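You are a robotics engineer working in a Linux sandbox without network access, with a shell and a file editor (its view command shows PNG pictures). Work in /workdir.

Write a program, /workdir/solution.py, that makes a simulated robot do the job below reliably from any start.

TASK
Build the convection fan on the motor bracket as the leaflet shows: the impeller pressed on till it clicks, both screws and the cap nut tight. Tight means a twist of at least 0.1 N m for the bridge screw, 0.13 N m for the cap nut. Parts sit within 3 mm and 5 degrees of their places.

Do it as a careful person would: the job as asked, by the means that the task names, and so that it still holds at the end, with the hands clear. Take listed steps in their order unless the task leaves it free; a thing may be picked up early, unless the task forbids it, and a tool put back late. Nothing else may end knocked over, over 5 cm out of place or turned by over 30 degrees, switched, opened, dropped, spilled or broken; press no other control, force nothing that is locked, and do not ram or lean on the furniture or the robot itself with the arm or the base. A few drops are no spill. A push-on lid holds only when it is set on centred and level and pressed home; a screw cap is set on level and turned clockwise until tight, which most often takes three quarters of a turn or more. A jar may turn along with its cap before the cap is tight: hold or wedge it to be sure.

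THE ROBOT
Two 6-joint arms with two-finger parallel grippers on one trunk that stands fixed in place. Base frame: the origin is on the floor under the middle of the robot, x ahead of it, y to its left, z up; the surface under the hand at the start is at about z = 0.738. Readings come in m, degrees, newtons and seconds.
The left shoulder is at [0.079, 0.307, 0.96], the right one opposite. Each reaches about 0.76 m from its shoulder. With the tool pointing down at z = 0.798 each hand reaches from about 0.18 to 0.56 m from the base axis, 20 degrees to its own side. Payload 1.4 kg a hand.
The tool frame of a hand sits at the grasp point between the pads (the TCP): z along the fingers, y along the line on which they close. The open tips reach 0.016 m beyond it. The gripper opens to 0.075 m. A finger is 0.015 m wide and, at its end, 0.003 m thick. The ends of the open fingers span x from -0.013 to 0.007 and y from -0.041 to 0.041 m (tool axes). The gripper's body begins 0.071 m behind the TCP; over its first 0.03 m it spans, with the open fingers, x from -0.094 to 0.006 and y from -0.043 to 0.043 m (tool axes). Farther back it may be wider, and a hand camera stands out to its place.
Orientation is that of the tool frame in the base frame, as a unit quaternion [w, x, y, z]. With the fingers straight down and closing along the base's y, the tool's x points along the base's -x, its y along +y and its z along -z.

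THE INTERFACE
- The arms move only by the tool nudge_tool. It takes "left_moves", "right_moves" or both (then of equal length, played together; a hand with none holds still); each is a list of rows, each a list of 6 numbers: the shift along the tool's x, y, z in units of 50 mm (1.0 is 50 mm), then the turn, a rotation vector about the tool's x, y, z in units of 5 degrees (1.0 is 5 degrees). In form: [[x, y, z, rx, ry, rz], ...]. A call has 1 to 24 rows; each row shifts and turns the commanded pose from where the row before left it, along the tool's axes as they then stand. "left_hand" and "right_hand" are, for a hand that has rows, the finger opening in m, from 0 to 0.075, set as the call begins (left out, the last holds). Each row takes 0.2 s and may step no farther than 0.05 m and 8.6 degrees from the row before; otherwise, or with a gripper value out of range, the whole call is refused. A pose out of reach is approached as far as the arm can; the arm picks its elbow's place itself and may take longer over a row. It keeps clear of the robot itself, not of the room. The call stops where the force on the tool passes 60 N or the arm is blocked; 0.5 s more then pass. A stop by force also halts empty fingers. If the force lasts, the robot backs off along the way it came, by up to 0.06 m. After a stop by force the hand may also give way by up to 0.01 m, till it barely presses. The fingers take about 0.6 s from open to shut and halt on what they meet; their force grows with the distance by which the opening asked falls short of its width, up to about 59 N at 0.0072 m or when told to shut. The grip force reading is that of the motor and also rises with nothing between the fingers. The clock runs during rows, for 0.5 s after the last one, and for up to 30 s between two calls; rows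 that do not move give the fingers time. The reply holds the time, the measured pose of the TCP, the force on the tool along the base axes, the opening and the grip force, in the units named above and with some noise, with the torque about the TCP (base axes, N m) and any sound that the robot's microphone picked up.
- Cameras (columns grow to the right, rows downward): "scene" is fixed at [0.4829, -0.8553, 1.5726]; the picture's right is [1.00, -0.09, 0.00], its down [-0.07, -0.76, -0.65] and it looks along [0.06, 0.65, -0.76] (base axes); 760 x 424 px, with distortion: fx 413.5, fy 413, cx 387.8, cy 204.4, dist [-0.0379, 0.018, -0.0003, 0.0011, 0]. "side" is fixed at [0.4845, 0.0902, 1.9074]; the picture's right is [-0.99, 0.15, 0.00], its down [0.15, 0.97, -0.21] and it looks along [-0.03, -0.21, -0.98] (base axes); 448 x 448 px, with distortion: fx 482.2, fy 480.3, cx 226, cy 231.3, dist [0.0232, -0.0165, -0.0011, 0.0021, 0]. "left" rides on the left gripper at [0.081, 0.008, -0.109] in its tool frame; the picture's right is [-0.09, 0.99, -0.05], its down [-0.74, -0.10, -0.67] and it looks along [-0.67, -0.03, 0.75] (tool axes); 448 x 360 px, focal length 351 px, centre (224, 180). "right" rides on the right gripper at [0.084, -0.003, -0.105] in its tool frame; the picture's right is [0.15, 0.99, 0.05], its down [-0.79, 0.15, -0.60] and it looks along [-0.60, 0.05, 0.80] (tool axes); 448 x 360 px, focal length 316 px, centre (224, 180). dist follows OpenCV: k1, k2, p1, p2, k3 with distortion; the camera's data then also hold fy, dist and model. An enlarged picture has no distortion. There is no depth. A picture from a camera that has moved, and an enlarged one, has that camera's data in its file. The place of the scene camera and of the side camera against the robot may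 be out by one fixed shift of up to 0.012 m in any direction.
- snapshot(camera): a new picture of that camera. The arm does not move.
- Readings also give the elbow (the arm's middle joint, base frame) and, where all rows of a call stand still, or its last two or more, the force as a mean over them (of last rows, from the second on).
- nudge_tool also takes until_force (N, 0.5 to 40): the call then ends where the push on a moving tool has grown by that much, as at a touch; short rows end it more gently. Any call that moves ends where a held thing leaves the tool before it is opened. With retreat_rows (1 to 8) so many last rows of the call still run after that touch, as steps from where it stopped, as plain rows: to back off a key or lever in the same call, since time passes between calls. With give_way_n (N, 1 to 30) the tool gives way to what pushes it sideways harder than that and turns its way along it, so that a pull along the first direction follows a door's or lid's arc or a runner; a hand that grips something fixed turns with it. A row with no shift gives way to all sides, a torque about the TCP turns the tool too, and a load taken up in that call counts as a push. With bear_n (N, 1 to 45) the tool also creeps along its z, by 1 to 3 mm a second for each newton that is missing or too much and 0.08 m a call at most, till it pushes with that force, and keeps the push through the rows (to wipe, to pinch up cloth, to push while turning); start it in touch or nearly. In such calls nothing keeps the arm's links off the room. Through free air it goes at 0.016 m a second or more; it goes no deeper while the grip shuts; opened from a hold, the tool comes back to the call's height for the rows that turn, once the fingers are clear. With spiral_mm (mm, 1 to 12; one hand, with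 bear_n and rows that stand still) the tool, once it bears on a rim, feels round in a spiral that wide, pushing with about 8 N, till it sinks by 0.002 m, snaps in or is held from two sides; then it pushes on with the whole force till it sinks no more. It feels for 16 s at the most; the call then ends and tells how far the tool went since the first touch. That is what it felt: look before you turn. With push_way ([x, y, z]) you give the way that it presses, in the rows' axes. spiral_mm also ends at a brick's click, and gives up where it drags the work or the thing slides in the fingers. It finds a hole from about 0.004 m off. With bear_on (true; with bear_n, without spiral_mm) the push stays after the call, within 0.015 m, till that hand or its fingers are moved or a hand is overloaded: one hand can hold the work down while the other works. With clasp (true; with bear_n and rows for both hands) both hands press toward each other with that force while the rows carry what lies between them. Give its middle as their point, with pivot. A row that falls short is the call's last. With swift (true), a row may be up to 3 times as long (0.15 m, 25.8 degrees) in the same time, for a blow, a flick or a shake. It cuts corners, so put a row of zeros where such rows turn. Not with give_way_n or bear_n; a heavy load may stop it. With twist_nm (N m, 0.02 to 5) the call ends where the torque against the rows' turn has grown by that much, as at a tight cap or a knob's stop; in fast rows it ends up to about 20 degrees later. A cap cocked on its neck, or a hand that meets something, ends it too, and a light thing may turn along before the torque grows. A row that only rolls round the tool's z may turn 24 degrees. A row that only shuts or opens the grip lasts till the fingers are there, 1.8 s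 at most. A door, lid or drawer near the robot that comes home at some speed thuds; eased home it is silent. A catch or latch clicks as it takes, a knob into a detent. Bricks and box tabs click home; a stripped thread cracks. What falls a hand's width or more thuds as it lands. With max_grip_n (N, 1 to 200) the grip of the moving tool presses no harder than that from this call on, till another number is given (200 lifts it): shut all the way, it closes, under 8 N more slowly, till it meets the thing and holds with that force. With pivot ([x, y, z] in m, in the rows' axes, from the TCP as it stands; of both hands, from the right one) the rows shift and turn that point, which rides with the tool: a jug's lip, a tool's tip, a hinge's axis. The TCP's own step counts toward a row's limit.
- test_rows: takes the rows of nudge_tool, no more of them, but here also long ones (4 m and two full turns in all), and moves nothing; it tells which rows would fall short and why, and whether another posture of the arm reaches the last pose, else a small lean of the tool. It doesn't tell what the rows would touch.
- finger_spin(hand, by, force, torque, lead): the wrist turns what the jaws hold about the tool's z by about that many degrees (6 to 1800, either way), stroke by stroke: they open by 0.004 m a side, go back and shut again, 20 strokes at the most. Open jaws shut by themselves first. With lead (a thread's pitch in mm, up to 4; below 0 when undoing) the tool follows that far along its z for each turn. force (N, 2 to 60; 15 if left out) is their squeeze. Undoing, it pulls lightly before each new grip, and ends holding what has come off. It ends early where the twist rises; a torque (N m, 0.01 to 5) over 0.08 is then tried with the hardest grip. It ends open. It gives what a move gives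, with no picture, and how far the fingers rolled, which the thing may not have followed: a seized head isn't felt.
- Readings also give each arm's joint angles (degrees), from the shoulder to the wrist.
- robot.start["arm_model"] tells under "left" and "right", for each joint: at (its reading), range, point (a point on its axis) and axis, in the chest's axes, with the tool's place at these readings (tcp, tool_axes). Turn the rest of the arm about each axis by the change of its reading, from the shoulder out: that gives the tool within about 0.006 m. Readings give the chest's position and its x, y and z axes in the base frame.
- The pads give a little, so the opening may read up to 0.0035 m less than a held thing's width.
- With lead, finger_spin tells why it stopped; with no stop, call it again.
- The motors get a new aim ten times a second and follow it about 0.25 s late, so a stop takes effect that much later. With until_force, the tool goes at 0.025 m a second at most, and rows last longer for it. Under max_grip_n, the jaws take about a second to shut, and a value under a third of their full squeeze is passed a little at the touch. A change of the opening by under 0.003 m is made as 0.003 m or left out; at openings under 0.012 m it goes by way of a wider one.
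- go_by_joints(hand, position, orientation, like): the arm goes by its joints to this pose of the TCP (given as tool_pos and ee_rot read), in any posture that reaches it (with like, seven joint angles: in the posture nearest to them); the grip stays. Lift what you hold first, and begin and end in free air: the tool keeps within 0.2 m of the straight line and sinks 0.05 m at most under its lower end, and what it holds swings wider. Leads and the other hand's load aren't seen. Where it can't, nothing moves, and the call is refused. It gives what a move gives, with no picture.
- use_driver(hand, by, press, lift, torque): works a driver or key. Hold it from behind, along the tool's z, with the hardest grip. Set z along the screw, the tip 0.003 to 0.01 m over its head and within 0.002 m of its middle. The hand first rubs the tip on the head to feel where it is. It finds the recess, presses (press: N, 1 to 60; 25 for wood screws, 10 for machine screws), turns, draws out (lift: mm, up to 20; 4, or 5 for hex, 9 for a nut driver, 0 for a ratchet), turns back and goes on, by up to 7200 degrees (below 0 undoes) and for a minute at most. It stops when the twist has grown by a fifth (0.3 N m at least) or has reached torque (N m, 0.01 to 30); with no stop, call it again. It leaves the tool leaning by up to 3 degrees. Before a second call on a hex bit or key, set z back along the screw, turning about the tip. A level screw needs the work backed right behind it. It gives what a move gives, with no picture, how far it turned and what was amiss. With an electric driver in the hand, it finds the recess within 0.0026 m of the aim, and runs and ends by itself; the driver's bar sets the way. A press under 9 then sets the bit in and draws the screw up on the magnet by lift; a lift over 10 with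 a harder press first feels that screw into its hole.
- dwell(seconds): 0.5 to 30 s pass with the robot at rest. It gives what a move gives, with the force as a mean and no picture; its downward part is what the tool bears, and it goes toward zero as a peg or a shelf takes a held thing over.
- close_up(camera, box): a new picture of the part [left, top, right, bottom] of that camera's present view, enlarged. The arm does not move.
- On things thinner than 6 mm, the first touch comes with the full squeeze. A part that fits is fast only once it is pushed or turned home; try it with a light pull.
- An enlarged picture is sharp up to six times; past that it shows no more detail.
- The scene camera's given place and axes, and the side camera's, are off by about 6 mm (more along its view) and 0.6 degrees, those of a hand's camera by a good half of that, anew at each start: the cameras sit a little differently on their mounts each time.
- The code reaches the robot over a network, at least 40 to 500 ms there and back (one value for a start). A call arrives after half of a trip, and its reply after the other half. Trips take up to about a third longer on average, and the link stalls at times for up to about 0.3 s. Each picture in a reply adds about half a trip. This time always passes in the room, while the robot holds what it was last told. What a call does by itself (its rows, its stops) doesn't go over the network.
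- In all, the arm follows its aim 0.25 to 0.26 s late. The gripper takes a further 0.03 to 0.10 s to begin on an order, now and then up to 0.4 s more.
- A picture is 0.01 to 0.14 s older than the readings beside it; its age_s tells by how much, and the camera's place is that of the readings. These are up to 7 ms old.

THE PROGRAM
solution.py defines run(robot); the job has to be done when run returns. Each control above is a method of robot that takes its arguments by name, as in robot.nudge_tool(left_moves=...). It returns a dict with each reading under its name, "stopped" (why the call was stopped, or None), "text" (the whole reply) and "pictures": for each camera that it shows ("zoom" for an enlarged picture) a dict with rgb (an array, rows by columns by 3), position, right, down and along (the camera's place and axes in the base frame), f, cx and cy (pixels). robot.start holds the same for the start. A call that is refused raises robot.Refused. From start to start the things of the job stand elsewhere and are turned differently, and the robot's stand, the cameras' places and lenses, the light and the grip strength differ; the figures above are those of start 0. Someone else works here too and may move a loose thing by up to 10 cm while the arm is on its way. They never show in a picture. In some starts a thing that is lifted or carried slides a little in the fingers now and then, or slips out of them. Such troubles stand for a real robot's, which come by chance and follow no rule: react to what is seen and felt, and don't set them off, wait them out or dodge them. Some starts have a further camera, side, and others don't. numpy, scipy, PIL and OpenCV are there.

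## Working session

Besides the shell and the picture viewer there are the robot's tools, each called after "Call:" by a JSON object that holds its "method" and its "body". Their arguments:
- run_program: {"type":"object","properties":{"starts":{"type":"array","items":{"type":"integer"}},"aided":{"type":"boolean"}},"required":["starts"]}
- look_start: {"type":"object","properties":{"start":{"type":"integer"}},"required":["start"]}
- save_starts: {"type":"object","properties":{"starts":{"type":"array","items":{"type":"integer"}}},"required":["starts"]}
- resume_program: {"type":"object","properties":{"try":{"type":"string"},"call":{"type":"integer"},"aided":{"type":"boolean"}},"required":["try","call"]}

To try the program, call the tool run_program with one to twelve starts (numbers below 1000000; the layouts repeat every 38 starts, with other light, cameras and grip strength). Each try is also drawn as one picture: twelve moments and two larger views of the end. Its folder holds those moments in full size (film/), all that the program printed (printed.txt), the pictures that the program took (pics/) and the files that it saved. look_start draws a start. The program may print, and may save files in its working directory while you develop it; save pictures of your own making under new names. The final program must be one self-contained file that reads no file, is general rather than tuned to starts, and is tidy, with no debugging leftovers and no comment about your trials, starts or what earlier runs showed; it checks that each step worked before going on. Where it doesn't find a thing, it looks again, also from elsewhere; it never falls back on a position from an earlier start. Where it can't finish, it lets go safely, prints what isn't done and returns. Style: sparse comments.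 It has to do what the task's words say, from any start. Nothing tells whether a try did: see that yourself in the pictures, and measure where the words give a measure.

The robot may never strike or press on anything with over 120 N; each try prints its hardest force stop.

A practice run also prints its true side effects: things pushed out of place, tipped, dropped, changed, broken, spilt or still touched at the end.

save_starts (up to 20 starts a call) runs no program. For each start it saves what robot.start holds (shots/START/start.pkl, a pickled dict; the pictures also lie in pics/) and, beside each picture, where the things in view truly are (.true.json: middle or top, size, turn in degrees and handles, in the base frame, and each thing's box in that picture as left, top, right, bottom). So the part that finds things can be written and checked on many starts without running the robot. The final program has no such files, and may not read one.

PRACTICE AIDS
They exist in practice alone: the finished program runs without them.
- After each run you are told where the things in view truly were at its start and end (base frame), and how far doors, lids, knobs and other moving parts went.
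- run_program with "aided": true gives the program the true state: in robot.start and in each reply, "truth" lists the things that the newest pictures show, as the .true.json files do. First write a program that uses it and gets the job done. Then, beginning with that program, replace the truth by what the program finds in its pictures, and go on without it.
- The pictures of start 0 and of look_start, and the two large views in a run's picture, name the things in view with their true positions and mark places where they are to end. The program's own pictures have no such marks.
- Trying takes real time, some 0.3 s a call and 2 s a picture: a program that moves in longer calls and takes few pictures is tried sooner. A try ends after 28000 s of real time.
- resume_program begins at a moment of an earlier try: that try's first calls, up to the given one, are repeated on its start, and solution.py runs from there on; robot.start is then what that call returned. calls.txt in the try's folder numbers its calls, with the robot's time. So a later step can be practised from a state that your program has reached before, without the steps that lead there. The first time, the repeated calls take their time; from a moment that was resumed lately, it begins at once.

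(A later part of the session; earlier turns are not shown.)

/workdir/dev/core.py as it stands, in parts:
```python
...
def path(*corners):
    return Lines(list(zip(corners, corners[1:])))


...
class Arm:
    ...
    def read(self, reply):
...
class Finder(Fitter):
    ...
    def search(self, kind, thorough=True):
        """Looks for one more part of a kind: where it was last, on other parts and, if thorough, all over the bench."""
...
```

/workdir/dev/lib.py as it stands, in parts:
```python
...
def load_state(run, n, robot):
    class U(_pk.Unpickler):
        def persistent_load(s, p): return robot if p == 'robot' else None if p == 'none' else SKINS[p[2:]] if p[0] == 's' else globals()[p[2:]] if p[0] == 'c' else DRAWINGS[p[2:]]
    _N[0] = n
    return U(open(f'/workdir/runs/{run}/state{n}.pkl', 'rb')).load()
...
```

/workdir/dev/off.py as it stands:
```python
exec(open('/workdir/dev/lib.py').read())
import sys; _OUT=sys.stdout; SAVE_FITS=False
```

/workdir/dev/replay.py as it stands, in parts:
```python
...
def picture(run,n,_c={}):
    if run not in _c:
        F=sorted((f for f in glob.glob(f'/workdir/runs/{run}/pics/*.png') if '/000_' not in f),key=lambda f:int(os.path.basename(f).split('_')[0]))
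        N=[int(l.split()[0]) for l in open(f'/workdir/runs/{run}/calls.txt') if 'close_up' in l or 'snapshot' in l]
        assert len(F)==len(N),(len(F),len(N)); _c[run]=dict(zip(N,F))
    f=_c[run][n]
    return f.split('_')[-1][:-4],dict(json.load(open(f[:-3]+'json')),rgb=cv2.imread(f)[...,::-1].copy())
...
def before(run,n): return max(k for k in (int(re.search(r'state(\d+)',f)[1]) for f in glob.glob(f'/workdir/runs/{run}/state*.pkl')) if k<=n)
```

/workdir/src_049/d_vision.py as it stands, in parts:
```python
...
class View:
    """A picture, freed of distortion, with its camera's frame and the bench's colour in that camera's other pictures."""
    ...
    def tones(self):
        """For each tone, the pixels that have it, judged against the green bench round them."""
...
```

```bash
cd /workdir; cat src/k_find.py
```

```text
# ---------------------------------------------------------------- finding things

# Where the hands survey from: the bearing toward the middle, the distance, the height, and the tilt, roll and lean of the tool.
LOOKOUTS = [(-35, 270, 60, 8, 0, 0), (5, 270, 60, 8, 0, 0), (45, 270, 60, 8, 0, 0), (25, 240, 20, 0, 100, 0),
            (45, 420, 85, 24, 100, 0), (5, 450, 85, 27, 100, 0), (5, 450, 85, 24, 100, 30), (45, 450, 85, 24, 100, 30),
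            (5, 450, 85, 27, -100, 0), (-30, 420, 85, 24, -100, 0), (-45, 240, 20, 0, -100, 0)]
LARGE = ('bracket', 'stator', 'impeller', 'disc')
# Spots on the flat tops of parts, where a small one may come to lie.
LEDGES = {'bracket': list(itertools.product(range(-64, 65, 32), (-36, 0, 36), [7])),
          'stator': list(itertools.product((-20, 20), (-18, 18), [20])), 'bridge': [(x, 0, 9) for x in (-24, 0, 24)],
          'impeller': [rot(UP * turn)[0] * radius + 2 * UP for radius, step in ((25, 6), (52, 3)) for turn in TURNS[1::step]]}


def attitudes(kind, fallen):
    """How a part may lie, the usual way first."""
    usual = {'screw': LYING['screw'], 'washer': pose(UP * 0.012)}.get(kind, np.eye(4))
    other = {**LYING, 'washer': np.eye(4), 'screw': pose(UP * 16.4 * MM, rot([np.pi, 0, 0]))}
    capsized = [pose(UP * 15.3 * MM, rot([0, 164 * DEG, 0]))] * (kind == 'nut')
    return [usual, other[kind], *capsized] if fallen and kind in other else [usual]


def core(kind, T):
    """Points well within a part at T."""
    return apply(T, 0.75 * SKINS[kind] + 0.25 * SKINS[kind].mean(0))


def carve(sights, level):
    """The cells of the space over the bench through which no picture shows the bare bench."""
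    clear = np.zeros((56, 400, 200), np.uint8)
    for view, C in sights:
        bare = cv2.erode(cv2.medianBlur(view.tones()['bench'].astype(np.uint8), 3), None)
        lens = np.array([[view.f, 0, view.centre[0]], [0, view.f, view.centre[1]], [0, 0, 1]]) @ inv(C)[:3]
        for k, layer in enumerate(clear):
            plane = np.array([[CELL, 0, CORNER[0]], [0, CELL, CORNER[1]], [0, 0, level + k * CELL], [0, 0, 1]])
            layer |= cv2.warpPerspective(bare, lens @ plane, layer.shape[::-1], flags=cv2.WARP_INVERSE_MAP)
    return clear == 0


def opened(mask, *size):
    return cv2.morphologyEx(mask.astype(np.uint8), cv2.MORPH_OPEN, np.ones(size, np.uint8))


def filled(shape, outlines):
    mask = np.zeros(shape, np.uint8)
    for points in outlines:
        cv2.fillConvexPoly(mask, cv2.convexHull(points.round().clip(-3000, 3000).astype(np.int32)), 1)
    return mask


def in_reach(points):
    return (points[:, 0] > 0.17) & (np.hypot(points[:, 0] - 0.08, abs(points[:, 1]) - 0.2) < 0.75)


class Finder(Fitter):
    """Surveys the bench and finds parts by their colours and edges."""

    def __init__(self, robot):
        super().__init__(robot)
        self.fresh, self.doubts, self.last_seen = {}, Counter(), {}

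    def candidates(self, view, tones, kind, attitude):
        """Poses at which a part could lie, by the colours alone, each with a score."""
        C, (points, names) = view.frame.pose(), probes(kind, attitude[2, :3])
        points = apply(attitude, points)
        middle = points.mean(0)
        size = norm(points - middle, axis=1).max()
        step = max(2, int(0.3 * min(size, 2.2 * points.std(0)[:2].min()) * view.f / (C[2, 3] - self.level())))
        pixels = np.mgrid[4:view.size[0] - 4:step, 4:view.size[1] - 4:step].reshape(2, -1).T
        rays = np.column_stack([(pixels - view.centre) / view.f, np.ones(len(pixels))]) @ C[:3, :3].T
        spots = C[:3, 3] + rays * (self.level() + middle[2] - C[2, 3]) / np.minimum(rays[:, 2:], -0.05)
        spots = spots[in_reach(spots) & (self.shore is None or self.inland(spots + [CELL, 0, 0]) > 0)]
        circle = np.column_stack([np.cos(TURNS), np.sin(TURNS), 0 * TURNS])
        spots = spots[tone_share(view, tones, spots[:, None] + circle[::2] * 0.4 * size, names[:12]) > 0.2]
        if len(spots):
            spots = spots[~self.hider(view)(apply(inv(C), spots))]
        period = SYMMETRY.get(kind, 0) if abs(attitude[2, 2]) > 0.9 else 2 * np.pi
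        turns = np.arange(0, period if period > 3 else 1e-3, 30 * DEG if size < 0.02 else 15 * DEG)
        scores = np.zeros((len(turns), len(spots)))
        for row, turn in zip(scores, turns):
            offsets = (points - middle) @ rot(UP * turn).T
            row += tone_share(view, tones, spots[:, None] + offsets, names)
            row -= 0.6 * tone_share(view, tones, spots[:, None] + offsets * 2.4, names)
        bare = tone_share(view, tones, spots[:, None] + circle * (1.4 * size + 6 * MM), 'bench')
        score = scores.max(0) + np.minimum(bare - 0.4, 0.3 * (bare - 0.4))
        found = []
        while len(found) < 4 and score.max(initial=0) > 0.42:
            k = score.argmax()
            found.append((score[k], yawed(turns[scores[:, k].argmax()], spots[k]) @ pose(-middle) @ attitude))
            score[norm(spots - spots[k], axis=1) < 1.5 * size] = 0
        return found

    def overlap(self, points, things, exact=False):
        """The share of the points that lie within things, or within their hulls."""
        inside = 0
        for thing in things:
            solids = [shape for shape in thing.shapes if shape.solid] if exact else [Hull(thing.skin / MM)]
            inside += np.min([solid.distance(apply(inv(thing.pose()), points)) for solid in solids], 0) < 0
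        return np.mean(inside)

    def likeness(self, view, kind, T, ledge, least):
        """The fit of a part some millimetres off T, its merit, and whether its edges and its colours are there."""
        thing = self.add(kind, T, np.zeros(6))
        thing.fix(view.frame, T)
        errors = deviations(7 + 50 * thing.size, 1, 1, 5) if ledge else deviations(2 + 50 * thing.size, 3, 1, 5)
        fit = self.compare(view, thing, thing.doubt(errors, pivot=thing.middle), np.pi)
        self.forget(thing)
        if fit:
            T, toned = view.frame.pose() @ fit.T, colour(view, kind, fit.T) > 0.55 or kind in LARGE
            borne = not ledge or self.overlap(apply(T, thing.middle) - np.outer(np.arange(14) * MM, UP), [ledge], True)
            say('confirm', view.cam, kind, T[:3, 3] / MM, f'{fit.score:.2f} {fit.share:.2f} {fit.count} {toned} {self.overlap(core(kind, T), self.things, ledge):.2f}', borne); DBG(view, thing, fit)
            if fit.good(least) and toned and borne and self.overlap(core(kind, T), self.things, ledge) < 0.2:
                return fit, fit.score * min(fit.share, 0.7) - 0.002 * fit.strain, fit.share > min(0.7, 1.5 - fit.score)
        return fit, 0, False

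    def confirm(self, camera, kind, T, ledge=None, least=0.55):
        """Takes an enlarged picture of a candidate, and adds the part in the attitude that matches best.

        Where a ledge is named, T is no more than a spot on that part."""
        thing = self.add(kind, T, np.zeros(6))
        centre = thing.place(thing.middle)
        self.forget(thing)
        floor, margin, fallen = (T[2, 3], 0.023, True) if ledge else (self.level(), 0.01, kind in self.last_seen)
        crowded = not ledge and self.overlap(core(kind, T), self.things) > 0.4
        view, found = None if crowded else self.zoom(camera, centre, 1.3 * thing.size + margin), [(None, 0, False, None)]
        for attitude in attitudes(kind, fallen)[bool(ledge) and kind == 'washer':] if view else []:
            ray, middle = centre - view.frame.place(), apply(attitude, thing.middle)
            guess = pose(centre + ray * (floor + middle[2] - centre[2]) / ray[2] - middle) @ attitude
            found.append((*self.likeness(view, kind, guess, ledge, least), attitude))
        fit, _, there, attitude = max(found, key=lambda entry: entry[1])
        if there:
            T = view.frame.pose() @ fit.T @ inv(attitude)
            thing = self.add(kind, yawed(yaw_of(T), [*T[:2, 3], floor]) @ attitude,
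                             deviations(100, 4 if fallen and not ledge else 0.1, 0.1, 20), ledge)
            self.take(view, thing, fit)
            self.fresh[thing] = camera if camera in self.fixed else None
            say('FOUND', kind, thing.place(thing.middle) / MM, round(thing.pose()[2, 2], 1), ledge and ledge.kind, tr(kind))
            if kind == 'washer' and attitude[2, 3] and not self.known('rest'):
                self.fresh[self.add('rest', pose([*thing.place()[:2], self.level()]), deviations(4, 0.1, 0.1, 5))] = None
            self.unchart(self.things[-1])
        return there

    def unchart(self, thing):
        """A part that was missed at first may stand in the map as clutter."""
        points = thing.points()
        near = cKDTree(points[:, :2]).query(self.clutter[:, :2])[0] < 0.012
        if self.shore is not None and thing.kind not in self.last_seen:
            self.clutter = self.clutter[~near]

    def known(self, kind):
        return [thing for thing in self.things if thing.kind == kind]

    def missing(self):
        return PARTS - Counter(thing.kind for thing in self.things)

    def spot(self, camera, view):
        """Looks for all missing parts in a picture."""
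        outlines = [view.pixels(apply(inv(view.frame.pose()) @ thing.pose(), shape.skin(5 * MM)))
                    for thing in self.things for shape in thing.shapes if shape.solid and thing.kind != 'rest']
        known = cv2.dilate(filled(view.rgb.shape[:2], [u for u in outlines if view.inside(u, -20).any()]), None) > 0
        tones = {tone: mask | known if tone == 'bench' else mask & ~known for tone, mask in view.tones().items()}
        for kind in [kind for kind in self.missing() if all(self.blur(view, twin) < 0.012 for twin in self.known(kind))]:
            found = [entry for attitude in attitudes(kind, kind == 'rotor' and kind in self.last_seen)
                     for entry in self.candidates(view, tones, kind, attitude)]
            for score, T in sorted(found, key=lambda entry: -entry[0])[:self.missing()[kind] + 2]:
                if self.missing()[kind]:
                    say('cand', kind, T[:3, 3] / MM, round(score, 2))
                    self.confirm(camera, kind, T)

    def shows(self, view, thing):
        points = apply(inv(view.frame.pose()) @ thing.pose(), thing.skin[::1 + len(thing.skin) // 60])
        return np.mean(view.inside(view.pixels(points), 8) & ~self.hider(view, thing)(points))

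    def blur(self, view, thing):
        return np.trace(self.belief.relation(view.frame, thing)[1][:3, :3]) ** 0.5

    def scan(self, camera, view):
        """Gets its bearings from the large known things, checks fresh finds from this side, and looks for more."""
        large = [thing for thing in self.things if thing.size > 0.025 and thing.kind != 'rest' and self.shows(view, thing) > 0.4]
        for thing in sorted(large, key=lambda thing: -thing.size):
            self.measure(view, thing, least=0.55)
        for thing in [thing for thing in self.things if self.fresh.get(thing, camera) != camera]:
            if self.shows(view, thing) < 0.7 or self.blur(view, thing) > 0.015:
                continue
            close = self.zoom(camera, thing.place(thing.middle), 1.3 * thing.size + 0.01)
            if self.measure(close, thing, thing.doubt(deviations(1, 0, 0, 3), pivot=thing.middle), 0.5, np.pi):
                del self.fresh[thing]
            elif self.shows(view, thing) > 0.9:
                say('unconfirmed', thing.kind, camera)
                self.doubts[thing] += 1
                if self.doubts[thing] > 2:
                    self.forget(thing)
        for first, second in itertools.combinations(self.things, 2):
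            if first.kind == second.kind and norm(first.place(first.middle) - second.place(second.middle)) < 8 * MM:
                self.forget(second)
        self.spot(camera, view)
        view.maps.clear()

    def visit(self, arm, inward, radius, height, tilt, roll, lean):
        heading = inward * arm.mirror * DEG
        axes = hand_axes(heading, tilt * DEG, lean * arm.mirror * DEG) @ rot(UP * roll * arm.mirror * DEG)
        self.travel(arm, pose(arm.base + rot(UP * heading) @ [radius, 0, height] * MM, axes), 0.075)

    def fixed_views(self, points, radius):
        for arm in self.arms:
            self.park(arm)
        for camera, point in itertools.product(self.fixed, points):
            view = self.zoom(camera, np.array([*point[:2], self.level()]), radius)
            if view:
                yield camera, view

    def close_views(self, points):
        for point in points:
            arm = self.peer(np.array([*point[:2], self.level()]))
            if arm:
                yield arm.side, self.shoot(arm.side)

    def wide_views(self):
        for arm in self.arms:
            yield from self.fixed_views([(0.5, -0.1), (0.5, 0.2), (0.5, -0.4)], 0.2)
            for stop in LOOKOUTS:
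                with suppress(Blocked):
                    self.visit(arm, *stop)
                    view = self.shoot(arm.side)
                    self.measure_fingers(arm, view)
                    yield arm.side, view

    def search_ledges(self, kind):
        """Looks for a small part on top of the flat ones, from two sides; a screw shows but faintly on them."""
        ledges = [thing for thing in self.things if thing.kind in LEDGES and kind not in (*LARGE, 'rotor')]
        ledges.sort(key=lambda ledge: norm(ledge.place() - self.last_seen.get(kind, 0)))
        for least, ledge in itertools.product((0.55, 0.42 if kind == 'screw' else 0.55), ledges):
            arm = self.peer(ledge.place(np.mean(LEDGES[ledge.kind], 0) * MM))
            view = arm and self.shoot(arm.side)
            if self.measure(view, ledge, ledge.doubt(deviations(3, 0, 0, 3), pivot=ledge.middle)):
                spots = ledge.place(np.array(LEDGES[ledge.kind]) * MM)
                hidden = self.hider(view)(apply(inv(view.frame.pose()), spots + UP * 5 * MM))
                if any(self.confirm(arm.side, kind, pose(spot), ledge, least) for spot in spots[~hidden]):
                    thing = self.things[-1]
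                    if any(self.look(eye, thing, least=0.38) for eye in self.vantages(None, thing.place())):
                        return True
                    self.forget(thing)
        return False

    def search(self, kind, thorough=True):
        """Looks for one more part of a kind: where it was last, on other parts and, if thorough, all over the bench."""
        count, near = len(self.known(kind)), [self.last_seen[kind]] if kind in self.last_seen else []
        grid = np.array([(x, y) for y in np.arange(-0.54, 0.5, 0.14) for x in (0.28, 0.45, 0.62)])
        grid = grid[self.inland(grid + [0.05, 0]) > 0] + np.random.default_rng(len(self.eyes)).uniform(-1, 1, 2) * [0.03, 0.07]

        def tour(*views):
            for camera, view in itertools.chain(*views):
                self.scan(camera, view)
                if len(self.known(kind)) > count:
                    return True
            return False
        say('SEARCH', kind, near, thorough, tr(kind))
        return (tour(self.close_views(near * 2), self.fixed_views(near, 0.16)) or self.search_ledges(kind)
                or thorough and tour(self.wide_views() if near else [], self.close_views(grid)))

    def regain(self):
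        """Finds where the fan stands, after something may have pushed it. Tells whether it was seen."""
        bracket, near = self.mounted['bracket'], next((arm for arm in self.arms if not arm.parked), None)
        riders = [thing for thing in self.things if thing.parent is bracket]
        for shift, turn in ((4, 0), (20, 35 * DEG), (45, np.pi)):
            for camera in itertools.chain((arm.side for arm in self.vantages(near, bracket.place())), self.fixed):
                view = self.zoom(camera, bracket.place(UP * 0.04), 0.074 + 2 * shift * MM)
                if self.measure(view, bracket, bracket.doubt(deviations(shift, 0, 0, 3)), 0.43, turn, riders=riders):
                    self.measure_others(view, bracket.place(), 0.13, None)
                    return True
        return False

    def register(self, view, C):
        """The pose, near C, from which an earlier picture shows the things where they are now known to be."""
        kept = self.belief.x.copy(), self.belief.P.copy()
        self.belief.P *= 0.01
        view.frame = Frame(self.belief, None, C, deviations(3, 3, 0.4, 0.4))
        for thing in sorted(self.things, key=lambda thing: -thing.size):
            if self.shows(view, thing) > 0.5:
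                self.measure(view, thing, least=0.55)
        C = view.frame.pose()
        self.belief.x, self.belief.P = kept
        view.maps.clear()
        return C

    def chart(self, solid):
        """Maps the bench's outline, and all that stands on it besides the parts."""
        _, labels, stats, _ = cv2.connectedComponentsWithStats(opened(~solid[0], 5, 5))
        top = filled(labels.shape, [np.argwhere(labels == 1 + stats[1:, cv2.CC_STAT_AREA].argmax())[:, ::-1]])
        self.shore = cv2.distanceTransform(top, cv2.DIST_L2, 5) * CELL
        known = cv2.dilate(filled(top.shape, [cells(thing.points()) for thing in self.things]), None)
        foot = solid[0] & (self.shore > 2 * CELL) & (known == 0)
        leaflets = opened(foot, 5, 5) & cv2.dilate(opened(foot, 41, 13), np.ones((9, 25), np.uint8))
        blobs = cv2.connectedComponents(opened(foot & (leaflets == 0), 3, 3))[1]
        blocks = np.isin(blobs, blobs[(blobs > 0) & (self.shore > 0.03)])  # slivers along the edge are unseen bench
        heights = blocks * np.maximum(solid.cumprod(0, np.uint8).sum(0, int), 61 * (
            (solid[32:54].mean(0) > 0.9) & solid[:15].all(0)))  # a driver's handle stands out over its shaft
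        heights = np.where(leaflets, np.minimum(1.9 * leaflets.cumsum(1), 66), heights)  # leaflets lean back
        x, y = np.meshgrid(*(CORNER[k] + CELL * np.arange(top.shape[1 - k]) for k in (0, 1)))
        beyond = cv2.distanceTransform(1 - top, cv2.DIST_L2, 5) * CELL
        heights[(abs(beyond - 0.06) < CELL / 2) & (y < -0.4) & (x > 0.4)] = 50  # the next table
        body = np.arange(67)[:, None, None] < heights
        k, j, i = np.nonzero(body & ~binary_erosion(body, border_value=1))
        points = np.column_stack([x[j, i], y[j, i], self.level() + (k + 0.5) * CELL])
        self.clutter = points[in_reach(points)]

    def survey(self):
        sights, arms = [], {arm.side: arm for arm in self.arms}
        for arm in self.arms:
            arm.relax()
        for camera, view in self.wide_views():
            self.scan(camera, view)
            sights.append((view, arms.get(camera), arms[camera].q if camera in arms else None))
        for frame in [self.top] + self.known('bracket'):  # from here on, the map is held to these two
            now = self.belief.x[frame.own]
            self.belief.learn(lambda: self.belief.x[frame.own] - now, frame.own, np.diag(deviations(0.2, 0.2, 1, 0.2) ** -2))
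        self.chart(carve([(view, self.register(view, arm.pose(q) @ arm.camera.local() if arm else view.frame.pose()))
                          for view, arm, q in sights], self.level()))
```

```bash
cd /workdir; cat src/g_world.py; ls runs/049_start67/f118* runs/049_start67/f119*
```

```text
# ---------------------------------------------------------------- the bench

CELL, CORNER = 4 * MM, np.array([0.16, -0.8])


def cells(points):
    return ((points[..., :2] - CORNER) / CELL).round().clip(0, [199, 399]).astype(np.int32)


def probes(kind, eye):
    """Some points of a part that show their tone to an eye in the part's frame, and those tones."""
    shapes, points, tones = DRAWINGS[kind], [], []
    for shape in shapes:
        if shape.solid and shape.tone:
            skin = shape.skin(2 * MM)
            inner = skin - np.clip(0.25 * (skin - skin.mean(0)), -3 * MM, 3 * MM)
            keep = ~covered(shapes, eye, skin, -0.03 * MM)
            for hole in shapes:
                if isinstance(hole, Round) and not hole.solid and hole.radius > 8 * MM and kind != 'rotor':
                    keep &= norm(skin - hole.centre - UP * hole.high, axis=1) > hole.radius
            points += list(inner[keep])
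            tones += [shape.tone] * keep.sum()
    chosen = np.random.default_rng(0).permutation(len(points))[:48]
    return np.array(points)[chosen], np.array(tones)[chosen]


def tone_share(view, tones, points, names):
    """The share of points, along the last but one axis, that show their tone."""
    u = view.pixels(apply(inv(view.frame.pose()), points))
    x, y = np.moveaxis(u.round().clip(0, view.size - 1).astype(int), -1, 0)
    names = np.broadcast_to(names, x.shape[-1])
    return sum(tones[name][y[..., names == name], x[..., names == name]].sum(-1) for name in set(names)) / len(names)


def colour(view, kind, T):
    """How much of a part at T in a camera's frame shows the part's tones."""
    points, names = probes(kind, inv(T)[:3, 3])
    return tone_share(view, view.tones(), apply(view.frame.pose() @ T, points), names)


class Bench:
    """The cameras, the arms and the things, and the ways to measure where they are."""

    def __init__(self, robot):
        self.robot, self.belief, self.things = robot, Belief(), []
        self.top = Frame(self.belief, None, pose(UP * 0.738), deviations(0, 8, 0.05, 0))
        self.arms = [Arm(robot, side, self.belief) for side in ('left', 'right')]
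        self.arms[1].partner, self.arms[0].partner = self.arms
        self.lenses = robot.start['pictures']
        self.cameras = {arm.side: arm.camera for arm in self.arms}
        self.clutter = np.array(list(itertools.product(np.arange(0.5, 0.8, 0.01), np.arange(-0.7, 0.7, 0.01), [0.98])))
        self.shore, self.failed, self.eyes, self.greens = None, [], [], {name: [] for name in self.lenses}
        self.fixed = [name for name in self.lenses if name not in self.cameras]
        for name in self.fixed:
            self.cameras[name] = Frame(self.belief, None, camera_pose(self.lenses[name]), deviations(8, 11, 0.6, 0.6))

    def level(self):
        return self.top.place()[2]

    def inland(self, points):
        """How far points are from the edge of the bench."""
        x, y = np.moveaxis(cells(points), -1, 0)
        return self.shore[y, x]

    def add(self, kind, T, errors, support=None):
        support = support or self.top
        thing = Thing(kind, self.belief, support, inv(support.pose()) @ T, np.zeros(6))
        thing.loosen(thing.doubt(errors, pivot=thing.middle * [1, 1, thing.kind == 'screw']))
        self.things.append(thing)
        return thing

    def forget(self, thing):
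        self.things.remove(thing)
        if thing.own[-1] == len(self.belief.x) - 1:
            self.belief.x, self.belief.P = self.belief.x[:-6], self.belief.P[:-6, :-6]

    def shoot(self, camera, box=None):
        if box is None:
            picture = self.robot.snapshot(camera=camera)['pictures'][camera]
        else:
            picture = self.robot.close_up(camera=camera, box=[int(round(b)) for b in box])['pictures']['zoom']
        for arm in self.arms:
            if arm.side == camera:
                axes = (camera_pose(picture) @ inv(arm.mount))[:3, :3]
                arm.q = inverse(pose(picture['position'] - axes @ arm.mount[:3, 3], axes), arm.base)
        return View(picture, self.cameras[camera], self.greens[camera])

    def zoom(self, camera, point, radius):
        """An enlarged picture of a ball round the point, or None if that is out of sight."""
        lens = self.lenses[camera]
        size, p = np.array(np.shape(lens['rgb'])[1::-1]), apply(inv(self.cameras[camera].pose()), point)
        u = p[:2] / max(p[2], 1e-3)
        u = u * (1 + lens.get('dist', [0])[0] * min(u @ u, 1)) * lens['f'] + [lens['cx'], lens['cy']]
        span = radius / max(p[2], 1e-3) * lens['f']
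        if p[2] < 0.03 or (abs(u - size / 2) > size / 2 + 0.7 * span).any():
            return None
        half = size / 2 * np.clip(2 * span / size.min(), 1 / 6, 1)
        if half[0] > 0.45 * size[0]:
            return self.shoot(camera)
        u = np.clip(u, half, size - half)
        return self.shoot(camera, np.concatenate([u - half, u + half]))

    def hider(self, view, *ignored):
        """A test for whether points in the camera's frame are hidden by the hands or by other things."""
        C = view.frame.pose()
        others = [(thing, inv(thing.pose()) @ C) for thing in self.things if thing not in ignored]

        def hidden(points):
            out = np.zeros(len(points), bool)
            rays = points / norm(points, axis=1)[:, None]
            for thing, T in others:
                middle = apply(inv(T), thing.middle)
                if (middle @ middle - (rays @ middle) ** 2).min() < (thing.size + 2 * MM) ** 2:
                    out |= covered(thing.shapes, T[:3, 3], apply(T, points - rays * 0.8 * MM), 0.3 * MM)
            for arm in self.arms:
                out |= arm.hides(C[:3, 3], apply(C, points), arm.camera is view.frame)
            return out
        return hidden

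    def take(self, view, frame, fit):
        slots = sorted(set(view.frame.slots()) ^ set(frame.slots()))
        self.belief.learn(lambda: untwist(inv(view.frame.pose() @ fit.T) @ frame.pose()), slots, fit.info, fit.pull)

    def compare(self, view, thing, doubt=0, turn=0, riders=()):
        T, spread_ = self.belief.relation(view.frame, thing)
        if T[2, 3] < 0.03:
            return None
        guesses = []
        for M in thing.turns(turn):
            R = np.kron(np.eye(2), M[:3, :3])
            guesses.append((T @ M, R.T @ spread_ @ R + doubt))
        shapes = [Placed(shape, rider.local()) for rider in riders for shape in rider.shapes
                  if rider.kind in KEYED or isinstance(shape, Round)]
        return match(view, thing.shapes + shapes, guesses, self.hider(view, thing, *riders))

    def mistaken(self, view, thing, T):
        """Whether what has the outline of a small loose part at T in a camera's frame is something else."""
        middle = apply(view.frame.pose() @ T, thing.middle)
        return thing.parent is self.top and thing.kind in (*RINGS, 'washer', 'nut') and (colour(view, thing.kind, T) < 0.15 or any(
            norm(other.place(other.middle) - middle) < 6 * MM for other in self.things if other is not thing))

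    def measure(self, view, thing, doubt=None, least=0.45, turn=0, astray=None, riders=()):
        """Looks for a thing at its expected place, or shifted and turned, and learns from it. Tells if it is there.

        An arm that is named as astray may be farther off than usual, too. Riders count as parts of the thing."""
        if view is None:
            return False
        fit = self.compare(view, thing, riders=riders)
        if doubt is not None and (fit is None or fit.score < 0.8 or fit.strain > 20):
            kept = self.belief.P.copy()
            if astray:
                self.belief.fade(astray.wobble, 1, np.diag(3 * WOBBLE) ** 2)
            shifted = self.compare(view, thing, doubt, turn, riders)
            better = shifted and shifted.good(least) and not (fit and fit.good(shifted.score - 0.07) and fit.strain < 25)
            if better and not self.mistaken(view, thing, shifted.T):
                say('shifted', thing.kind, bool(astray))
                thing.loosen(doubt)
                thing.T, fit = inv(thing.parent.pose()) @ view.frame.pose() @ shifted.expected, shifted
            else:
                self.belief.P = kept
        if fit and fit.good(least):
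            self.take(view, thing, fit)
            return True
        return False

    def measure_fingers(self, arm, view):
        guess = self.belief.relation(view.frame, arm)
        fit = match(view, finger_lines(arm.width), [guess], lambda points: np.zeros(len(points), bool))
        if fit and fit.score > 0.5:
            self.take(view, arm, fit)


runs/049_start67/f1180.jpg
runs/049_start67/f1183.jpg
runs/049_start67/f1185.jpg
runs/049_start67/f1189.jpg
runs/049_start67/f1190.jpg
runs/049_start67/f1191.jpg
runs/049_start67/f1192.jpg
runs/049_start67/f1194.jpg
runs/049_start67/f1195.jpg
runs/049_start67/f1198.jpg
```

```bash
cd /workdir; python3 mont.py 3 1 runs/049_start67/f1180.jpg runs/049_start67/f1183.jpg runs/049_start67/f1185.jpg runs/049_start67/f1190.jpg runs/049_start67/f1393.jpg runs/049_start67/f1413.jpg; F=1 ./win.sh 67 049 1176 1190; grep -n "def tones" -A32 src/d_vision.py
```

```text
#1176 fit left washer score 0.95 n 88 share 0.61 strain 1.1 d [-0.01 0.04 -0.03] [0.21 0.02 0. ]
#1176 fit left impeller score 0.49 n 263 share 0.18 strain 0.3 d [-0.01 0.04 0.02] [ 0.01 0.02 -0. ]
#1176 fit left rotor score 0.80 n 86 share 0.19 strain 1.5 d [-0.03 0.05 -0. ] [-0.48 -0.34 -0.01]
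#1176 seated True [ -0.26 0.02 111.79] [-0.18 -0.07] T(0,0,112 y-145 t0)
#1176 PLAN nut inf
#1176 DRAW nut right [ 0. 45. -30.] [22.18 -5.94 -8. ] [-43.47 11.65 0. ] 7.53 [([282, -117, 756], -91.0, 0)]
#1180 fit right nut score 0.15 n 108 share 1.00 strain 1.0 d [-0.28 -0.48 -0.75] [-0.04 0.06 -0.03]
#1180 fit right nut score 0.19 n 110 share 1.00 strain 1.5 d [ 2.66 -3.96 -0.3 ] [-0.04 0.07 19.98]
#1183 fit right nut score 0.03 n 97 share 1.00 strain 0.6 d [-0.72 0.34 -0.1 ] [0.02 0.06 0.03]
#1183 fit right nut score 0.10 n 92 share 0.95 strain 2.5 d [ 9.33 2.13 -0.02] [-0.01 -0.02 14.06]
#1185 fit right nut score 0.04 n 91 share 0.93 strain 1.0 d [-0.98 0.19 0.07] [0.02 0.09 0.02]
#1185 fit right nut score 0.15 n 93 share 0.98 strain 10.1 d [16.57 9.68 -0.06] [ 0.03 -0.03 -1.92]
#1185 TROUBLE the nut is not where it should be [([282, -117, 756], -91.0, 0)]
#1186 SEARCH nut [array([ 0.32, -0.1 , 0.75])] False [([282, -117, 756], -91.0, 0)]
#1189 fit right impeller score 0.60 n 343 share 0.80 strain 4.6 d [1.11 2.53 0.1 ] [0.41 0.1 0.25]
#1189 cand nut [ 283.18 -117.43 743.51] 1.02
#1190 fit right nut score 0.82 n 100 share 1.00 strain 1.5 d [ 2.1 -0.19 1.31] [ -0.53 -0.58 -16.69]
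#1190 confirm right nut [ 285.28 -117.62 744.81] 0.82 1.00 100 False 0.00 True
#1190 fit right nut score 0.31 n 117 share 1.00 strain 2.2 d [10.38 -7.31 1.07] [ 0.78 -0.5 104.4 ]
#1190 confirm right nut [ 286.17 -121.74 757.58] 0.31 1.00 117 False 0.00 True
#1190 fit right nut score 0.31 n 137 share 1.00 strain 1.9 d [ 4.23 -1.94 0.74] [ -1.13 0.37 103.96]
#1190 confirm right nut [ 285.06 -117.85 759.55] 0.31 1.00 137 False 0.00 True
#1190 cand nut [237.36 -62.51 743.51] 0.45
72:    def tones(self):
73-        """For each tone, the pixels that have it, judged against the green bench round them."""
74-        red, green, blue = cv2.split(np.log(self.soft - 13))
75-        colour = np.dstack([(red + green + blue) / 3, green - (red + blue) / 2, (red - blue) / 2])
76-        small = cv2.resize(colour, None, fx=0.25, fy=0.25, interpolation=cv2.INTER_AREA)
77-        bare = abs(small[..., 2] + 0.05) < 0.2
78-        if bare.mean() > 0.1:
79-            bare &= small[..., 1] > np.percentile(small[bare, 1], 88) - 0.05
80-            self.greens.append(np.median(small[bare], 0))
81-        usual = np.median(self.greens or [(4.8, 0.18, 0)], 0).astype(np.float32)
82-        bare = ((small[..., 1] > 0.81 * usual[1] - 0.034) & (abs(small[..., 2] - usual[2]) < 0.12))[..., None]
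83-        sums = cv2.GaussianBlur(np.dstack([small * bare, bare]), (0, 0), 10)
84-        ground = cv2.resize((sums[..., :3] + 0.02 * usual) / (sums[..., 3:] + 0.02), colour.shape[1::-1])
85-        colour -= ground
86-        colour[..., 1] /= 0.5 * ground[..., 1] + 0.09
87-        tones = {tone: cv2.inRange(colour, *zip(*ranges)) > 0 for tone, ranges in TONES.items()}
88-        tones['steel'] |= tones['dark']
89-        tones['black'] |= tones['dark']
90-        return tones
91-
92-    def slide(self, u, normals, reach, shrink):
93-        """How well an outline matches at each shift up to reach: the shifts and their scores."""
94-        maps, n = self.edge_maps(shrink), int(np.ceil(reach / shrink))
95-        kinds = np.round(np.arctan2(normals[:, 1], normals[:, 0]) / np.pi * 8).astype(int) % 8
96-        total = np.zeros((2 * n + 1, 2 * n + 1), np.float32)
97-        for kind, (x, y) in zip(kinds, np.round(u / shrink).astype(int).tolist()):
98-            x0, y0 = max(x - n, 0), max(y - n, 0)
99-            piece = maps[kind, y0:max(y + n + 1, 0), x0:max(x + n + 1, 0)]
100-            if piece.size:
101-                total[y0 - y + n:y0 - y + n + piece.shape[0], x0 - x + n:x0 - x + n + piece.shape[1]] += piece
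102-        return np.stack(np.meshgrid(*[np.arange(-n, n + 1) * shrink] * 2), -1), total / len(u)
103-
104-
```

View /workdir/pics/m.png

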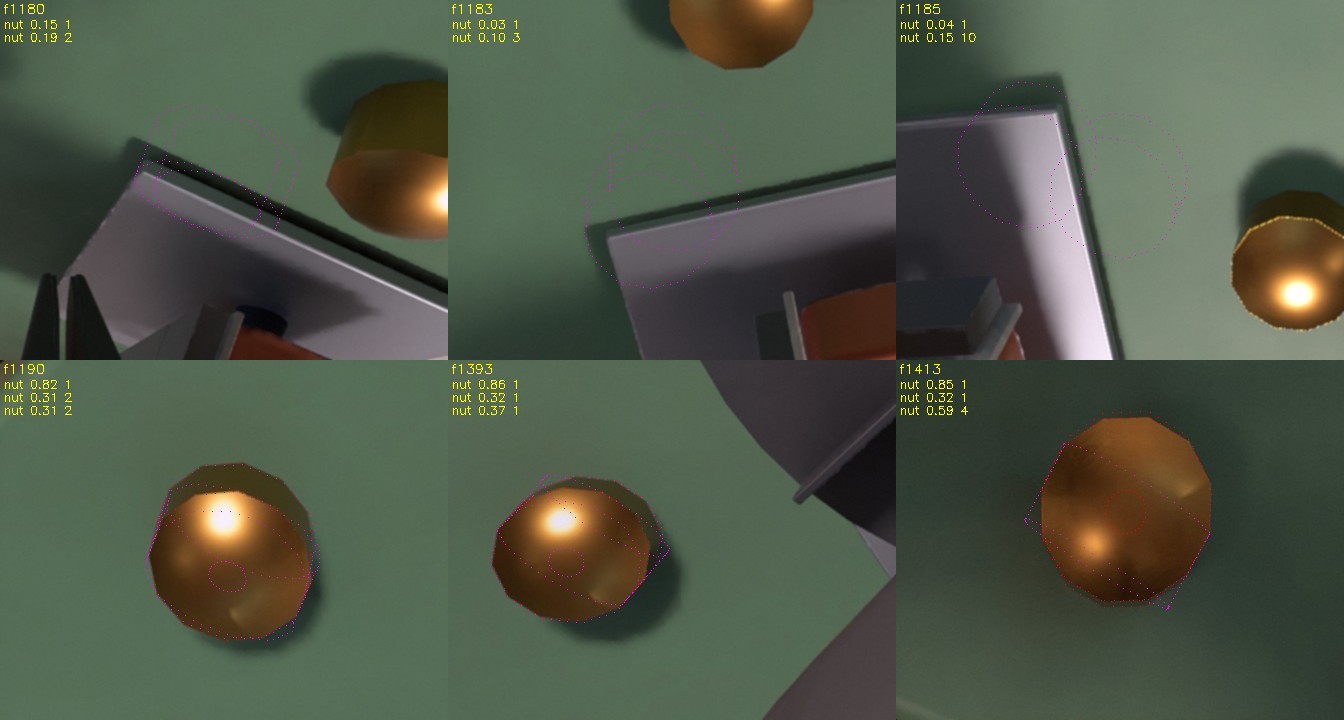

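```bash
cd /workdir; grep -n "TONES" -A8 src/d_vision.py | head -24; sed -n 1,60p src/d_vision.py | grep -n "class View" -A22; cat > /tmp/t51.py <<'E'
exec(open('/workdir/dev/replay.py').read()); SAVE_FITS=False
run='049_start67'; n=before(run,1186); print(n); B=load_state(run,n,None)
outs=[]
for k,cam,c,r in ((1190,'right',(232,200),70),(1393,'right',(125,190),60),(1413,'left',(230,150),75)):
    v=View(picture(run,k)[1],B.cameras[cam],list(B.greens[cam])); t=v.tones()
    yy,xx=np.mgrid[:360,:448]; m=(xx-c[0])**2+(yy-c[1])**2<r*r
    print({a:round(b[m].mean(),2) for a,b in t.items()}, np.median(B.greens[cam],0), v.greens[-1])
    red, green, blue = cv2.split(np.log(v.soft - 13))
    col=np.dstack([(red + green + blue) / 3, green - (red + blue) / 2, (red - blue) / 2])-v.greens[-1]
    col[...,1]/=0.5*v.greens[-1][1]+0.09
    print(np.percentile(col[m],[5,25,50,75,95],axis=0).T)
E
python3 /tmp/t51.py
```

```text
4:TONES = {'bench': ((-0.6, 0.3), (-0.35, 1.2), (-0.09, 0.09)), 'dark': ((-9, -0.5), (-2.5, 0.25), (-0.12, 0.14)),
5-         'black': ((-9, -0.1), (-2.5, -0.5), (-0.12, 0.14)), 'steel': ((-9, 9), (-2.2, -0.35), (-0.1, 0.2)),
6-         'grey': ((-0.3, 9), (-2.2, -0.4), (-0.12, 0.16)), 'white': ((-0.15, 9), (-2.2, -0.35), (-0.1, 0.18)),
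7-         'blue': ((-9, 9), (-9, 9), (-9, -0.14)), 'brass': ((-9, 9), (-0.3, 9), (0.2, 9)),
8-         'copper': ((-9, 9), (-9, 9), (0.25, 9)), 'red': ((-0.7, 9), (-9, -1.3), (0.25, 9))}
9-
10-
11-class View:
12-    """A picture, freed of distortion, with its camera's frame and the bench's colour in that camera's other pictures."""
--
87:        tones = {tone: cv2.inRange(colour, *zip(*ranges)) > 0 for tone, ranges in TONES.items()}
88-        tones['steel'] |= tones['dark']
89-        tones['black'] |= tones['dark']
90-        return tones
91-
92-    def slide(self, u, normals, reach, shrink):
93-        """How well an outline matches at each shift up to reach: the shifts and their scores."""
94-        maps, n = self.edge_maps(shrink), int(np.ceil(reach / shrink))
95-        kinds = np.round(np.arctan2(normals[:, 1], normals[:, 0]) / np.pi * 8).astype(int) % 8
11:class View:
12-    """A picture, freed of distortion, with its camera's frame and the bench's colour in that camera's other pictures."""
13-
14-    def __init__(self, picture, frame, greens):
15-        self.frame, self.greens, self.f = frame, greens, picture['f']
16-        self.centre = np.array([picture['cx'], picture['cy']]) - 0.5
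17-        self.rgb = np.asarray(picture['rgb'], np.uint8)
18-        if 'dist' in picture:
19-            ideal = np.array([[self.f, 0, self.centre[0]], [0, self.f, self.centre[1]], [0, 0, 1]])
20-            lens = ideal.copy()
21-            lens[1, 1] = picture.get('fy', self.f)
22-            self.rgb = cv2.undistort(self.rgb, lens, np.array(picture['dist'], float), None, ideal)
23-        self.size, self.maps = np.array(self.rgb.shape[1::-1]), {}
24-
25-    @property
26-    def soft(self):
27-        if 'soft' not in self.maps:
28-            self.maps['soft'] = cv2.GaussianBlur(self.rgb.astype(np.float32) + 25, (0, 0), 0.7)
29-        return self.maps['soft']
30-
31-    def pixels(self, points):
32-        return points[..., :2] / np.maximum(points[..., 2:], 1e-3) * self.f + self.centre
33-
1176
{'bench': np.float64(0.0), 'dark': np.float64(0.0), 'black': np.float64(0.0), 'steel': np.float64(0.05), 'grey': np.float64(0.05), 'white': np.float64(0.05), 'blue': np.float64(0.0), 'brass': np.float64(0.07), 'copper': np.float64(0.94), 'red': np.float64(0.0)} [ 4.75  0.2  -0.02] [4.65 0.21 0.  ]
[[-0.71 -0.55 -0.4  -0.16  0.77]
 [-0.6  -0.5  -0.45 -0.39 -0.3 ]
 [ 0.19  0.44  0.5   0.52  0.53]]
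{'bench': np.float64(0.0), 'dark': np.float64(0.0), 'black': np.float64(0.0), 'steel': np.float64(0.05), 'grey': np.float64(0.04), 'white': np.float64(0.04), 'blue': np.float64(0.0), 'brass': np.float64(0.18), 'copper': np.float64(0.95), 'red': np.float64(0.0)} [ 4.75  0.2  -0.02] [4.62 0.19 0.  ]
[[-0.75 -0.58 -0.4  -0.05  0.7 ]
 [-0.54 -0.45 -0.4  -0.34 -0.26]
 [ 0.24  0.46  0.5   0.51  0.52]]
{'bench': np.float64(0.0), 'dark': np.float64(0.0), 'black': np.float64(0.0), 'steel': np.float64(0.0), 'grey': np.float64(0.0), 'white': np.float64(0.0), 'blue': np.float64(0.0), 'brass': np.float64(0.36), 'copper': np.float64(1.0), 'red': np.float64(0.0)} [4.72 0.2  0.04] [ 4.2   0.17 -0.  ]
[[-0.45 -0.22 -0.06  0.15  0.38]
 [-0.49 -0.4  -0.33 -0.27 -0.19]
 [ 0.44  0.53  0.55  0.56  0.58]]
```

```bash
cd /workdir; cat > /tmp/t52.py <<'E'
exec(open('/workdir/dev/replay.py').read()); SAVE_FITS=False
for d in sorted(glob.glob('/workdir/runs/04[1489]_start*')):
    run=os.path.basename(d); L=open(d+'/log.txt').read().split('\n')
    try: B=load_state(run,before(run,300),None)
    except Exception as e: print(run,'x',e); continue
    out=[]
    for kind in ('nut','short spacer','stator','washer'):
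        ks=[int(l.split()[0][1:]) for l in L if re.search(r' fit (left|right) %s score 0.[789]'%kind,l) and int(l.split()[0][1:])<130]
        vals=[]
        calls={int(l.split()[0]):l for l in open(d+'/calls.txt') if l.split() and l.split()[0].isdigit()}
        for k in [k for k in sorted(set(ks)) if 'close_up' in calls[k]][:2]:
            cam='left' if 'left' in calls[k] else 'right'
            try: v=View(picture(run,k)[1],B.cameras[cam],list(B.greens[cam]))
            except Exception as e: continue
            t=v.tones()
            yy,xx=np.mgrid[:360,:448]; m=((xx-224)**2+(yy-180)**2<(150 if kind=='stator' else 90)**2)&t['copper']
            red, green, blue = cv2.split(np.log(v.soft - 13))
            col=np.dstack([(red + green + blue) / 3, green - (red + blue) / 2, (red - blue) / 2])-v.greens[-1]
            col[...,1]/=0.5*v.greens[-1][1]+0.09
            if m.sum()>200: vals.append('%.2f'%np.median(col[m][:,1]))
        out.append(kind[:3]+' '+','.join(vals))
    print(run[:3],run[9:],' | '.join(out))
E
python3 /tmp/t52.py
```

```text
041 20 nut  | sho  | sta  | was 
041 21 nut  | sho  | sta  | was 
041 22 nut 0.12 | sho  | sta  | was 
041 23 nut  | sho  | sta  | was 
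041 24 nut  | sho 1.63,1.72 | sta  | was 
041 25 nut  | sho  | sta  | was 
041 26 nut 1.00 | sho 0.94,1.06 | sta 0.76,0.52 | was -0.78
041 27 nut 1.51 | sho  | sta  | was 
041 28 nut  | sho  | sta  | was 
041 29 nut  | sho 0.68 | sta  | was 
041 30 nut  | sho  | sta  | was 
041 31 nut  | sho  | sta  | was 
044 40 nut  | sho 3.80 | sta -1.21 | was 
044 41 nut 0.83 | sho 1.20 | sta  | was 
044 42 nut  | sho  | sta  | was 
044 43 nut 1.43 | sho 1.16,1.74 | sta -2.15 | was -1.55
044 44 nut 1.61 | sho -0.49,1.14 | sta  | was -0.84
044 45 nut  | sho  | sta  | was 
044 46 nut  | sho  | sta  | was 
044 54 nut 0.12,0.12 | sho 0.55,0.56 | sta  | was -0.83,-0.87
044 58 nut  | sho  | sta  | was 
044 62 nut  | sho 1.12 | sta  | was 
044 66 nut 1.25 | sho 0.66,0.60 | sta  | was -1.02
044 69 nut  | sho  | sta  | was 
048 47 nut  | sho 0.92,1.18 | sta  | was 
048 50 nut 2.05 | sho  | sta  | was 
048 51 nut  | sho  | sta  | was 
048 53 nut  | sho 1.29 | sta  | was 
048 55 nut  | sho 1.15 | sta  | was 
048 56 nut 1.08 | sho 1.09,1.00 | sta -1.31 | was 
048 57 nut  | sho 1.60,2.04 | sta  | was -0.79
048 59 nut 0.99 | sho  | sta  | was -0.77
048 60 nut  | sho 0.39 | sta  | was -1.14
048 61 nut  | sho  | sta  | was 
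048 63 nut  | sho  | sta  | was 
048 64 nut 4.25 | sho 1.81,2.15 | sta -1.36 | was -0.56
049 65 nut 0.32 | sho  | sta  | was 
049 67 nut -0.46 | sho  | sta  | was 
049 68 nut  | sho  | sta  | was 
049 76 nut 1.84,1.92 | sho  | sta  | was 
049 77 nut  | sho 0.35 | sta  | was -0.68
049 78 nut 0.69 | sho 1.06,0.83 | sta 1.17 | was -0.53
049 79 nut 3.55 | sho  | sta  | was 
049 80 nut 2.07,2.21 | sho 1.66 | sta  | was 
049 81 nut 0.90 | sho 0.58,1.16 | sta -1.45,-1.40 | was 
049 82 nut  | sho -0.74,-0.78 | sta -0.66,-0.94 | was 
049 83 nut  | sho  | sta  | was -1.11
049 84 nut  | sho  | sta  | was 
```

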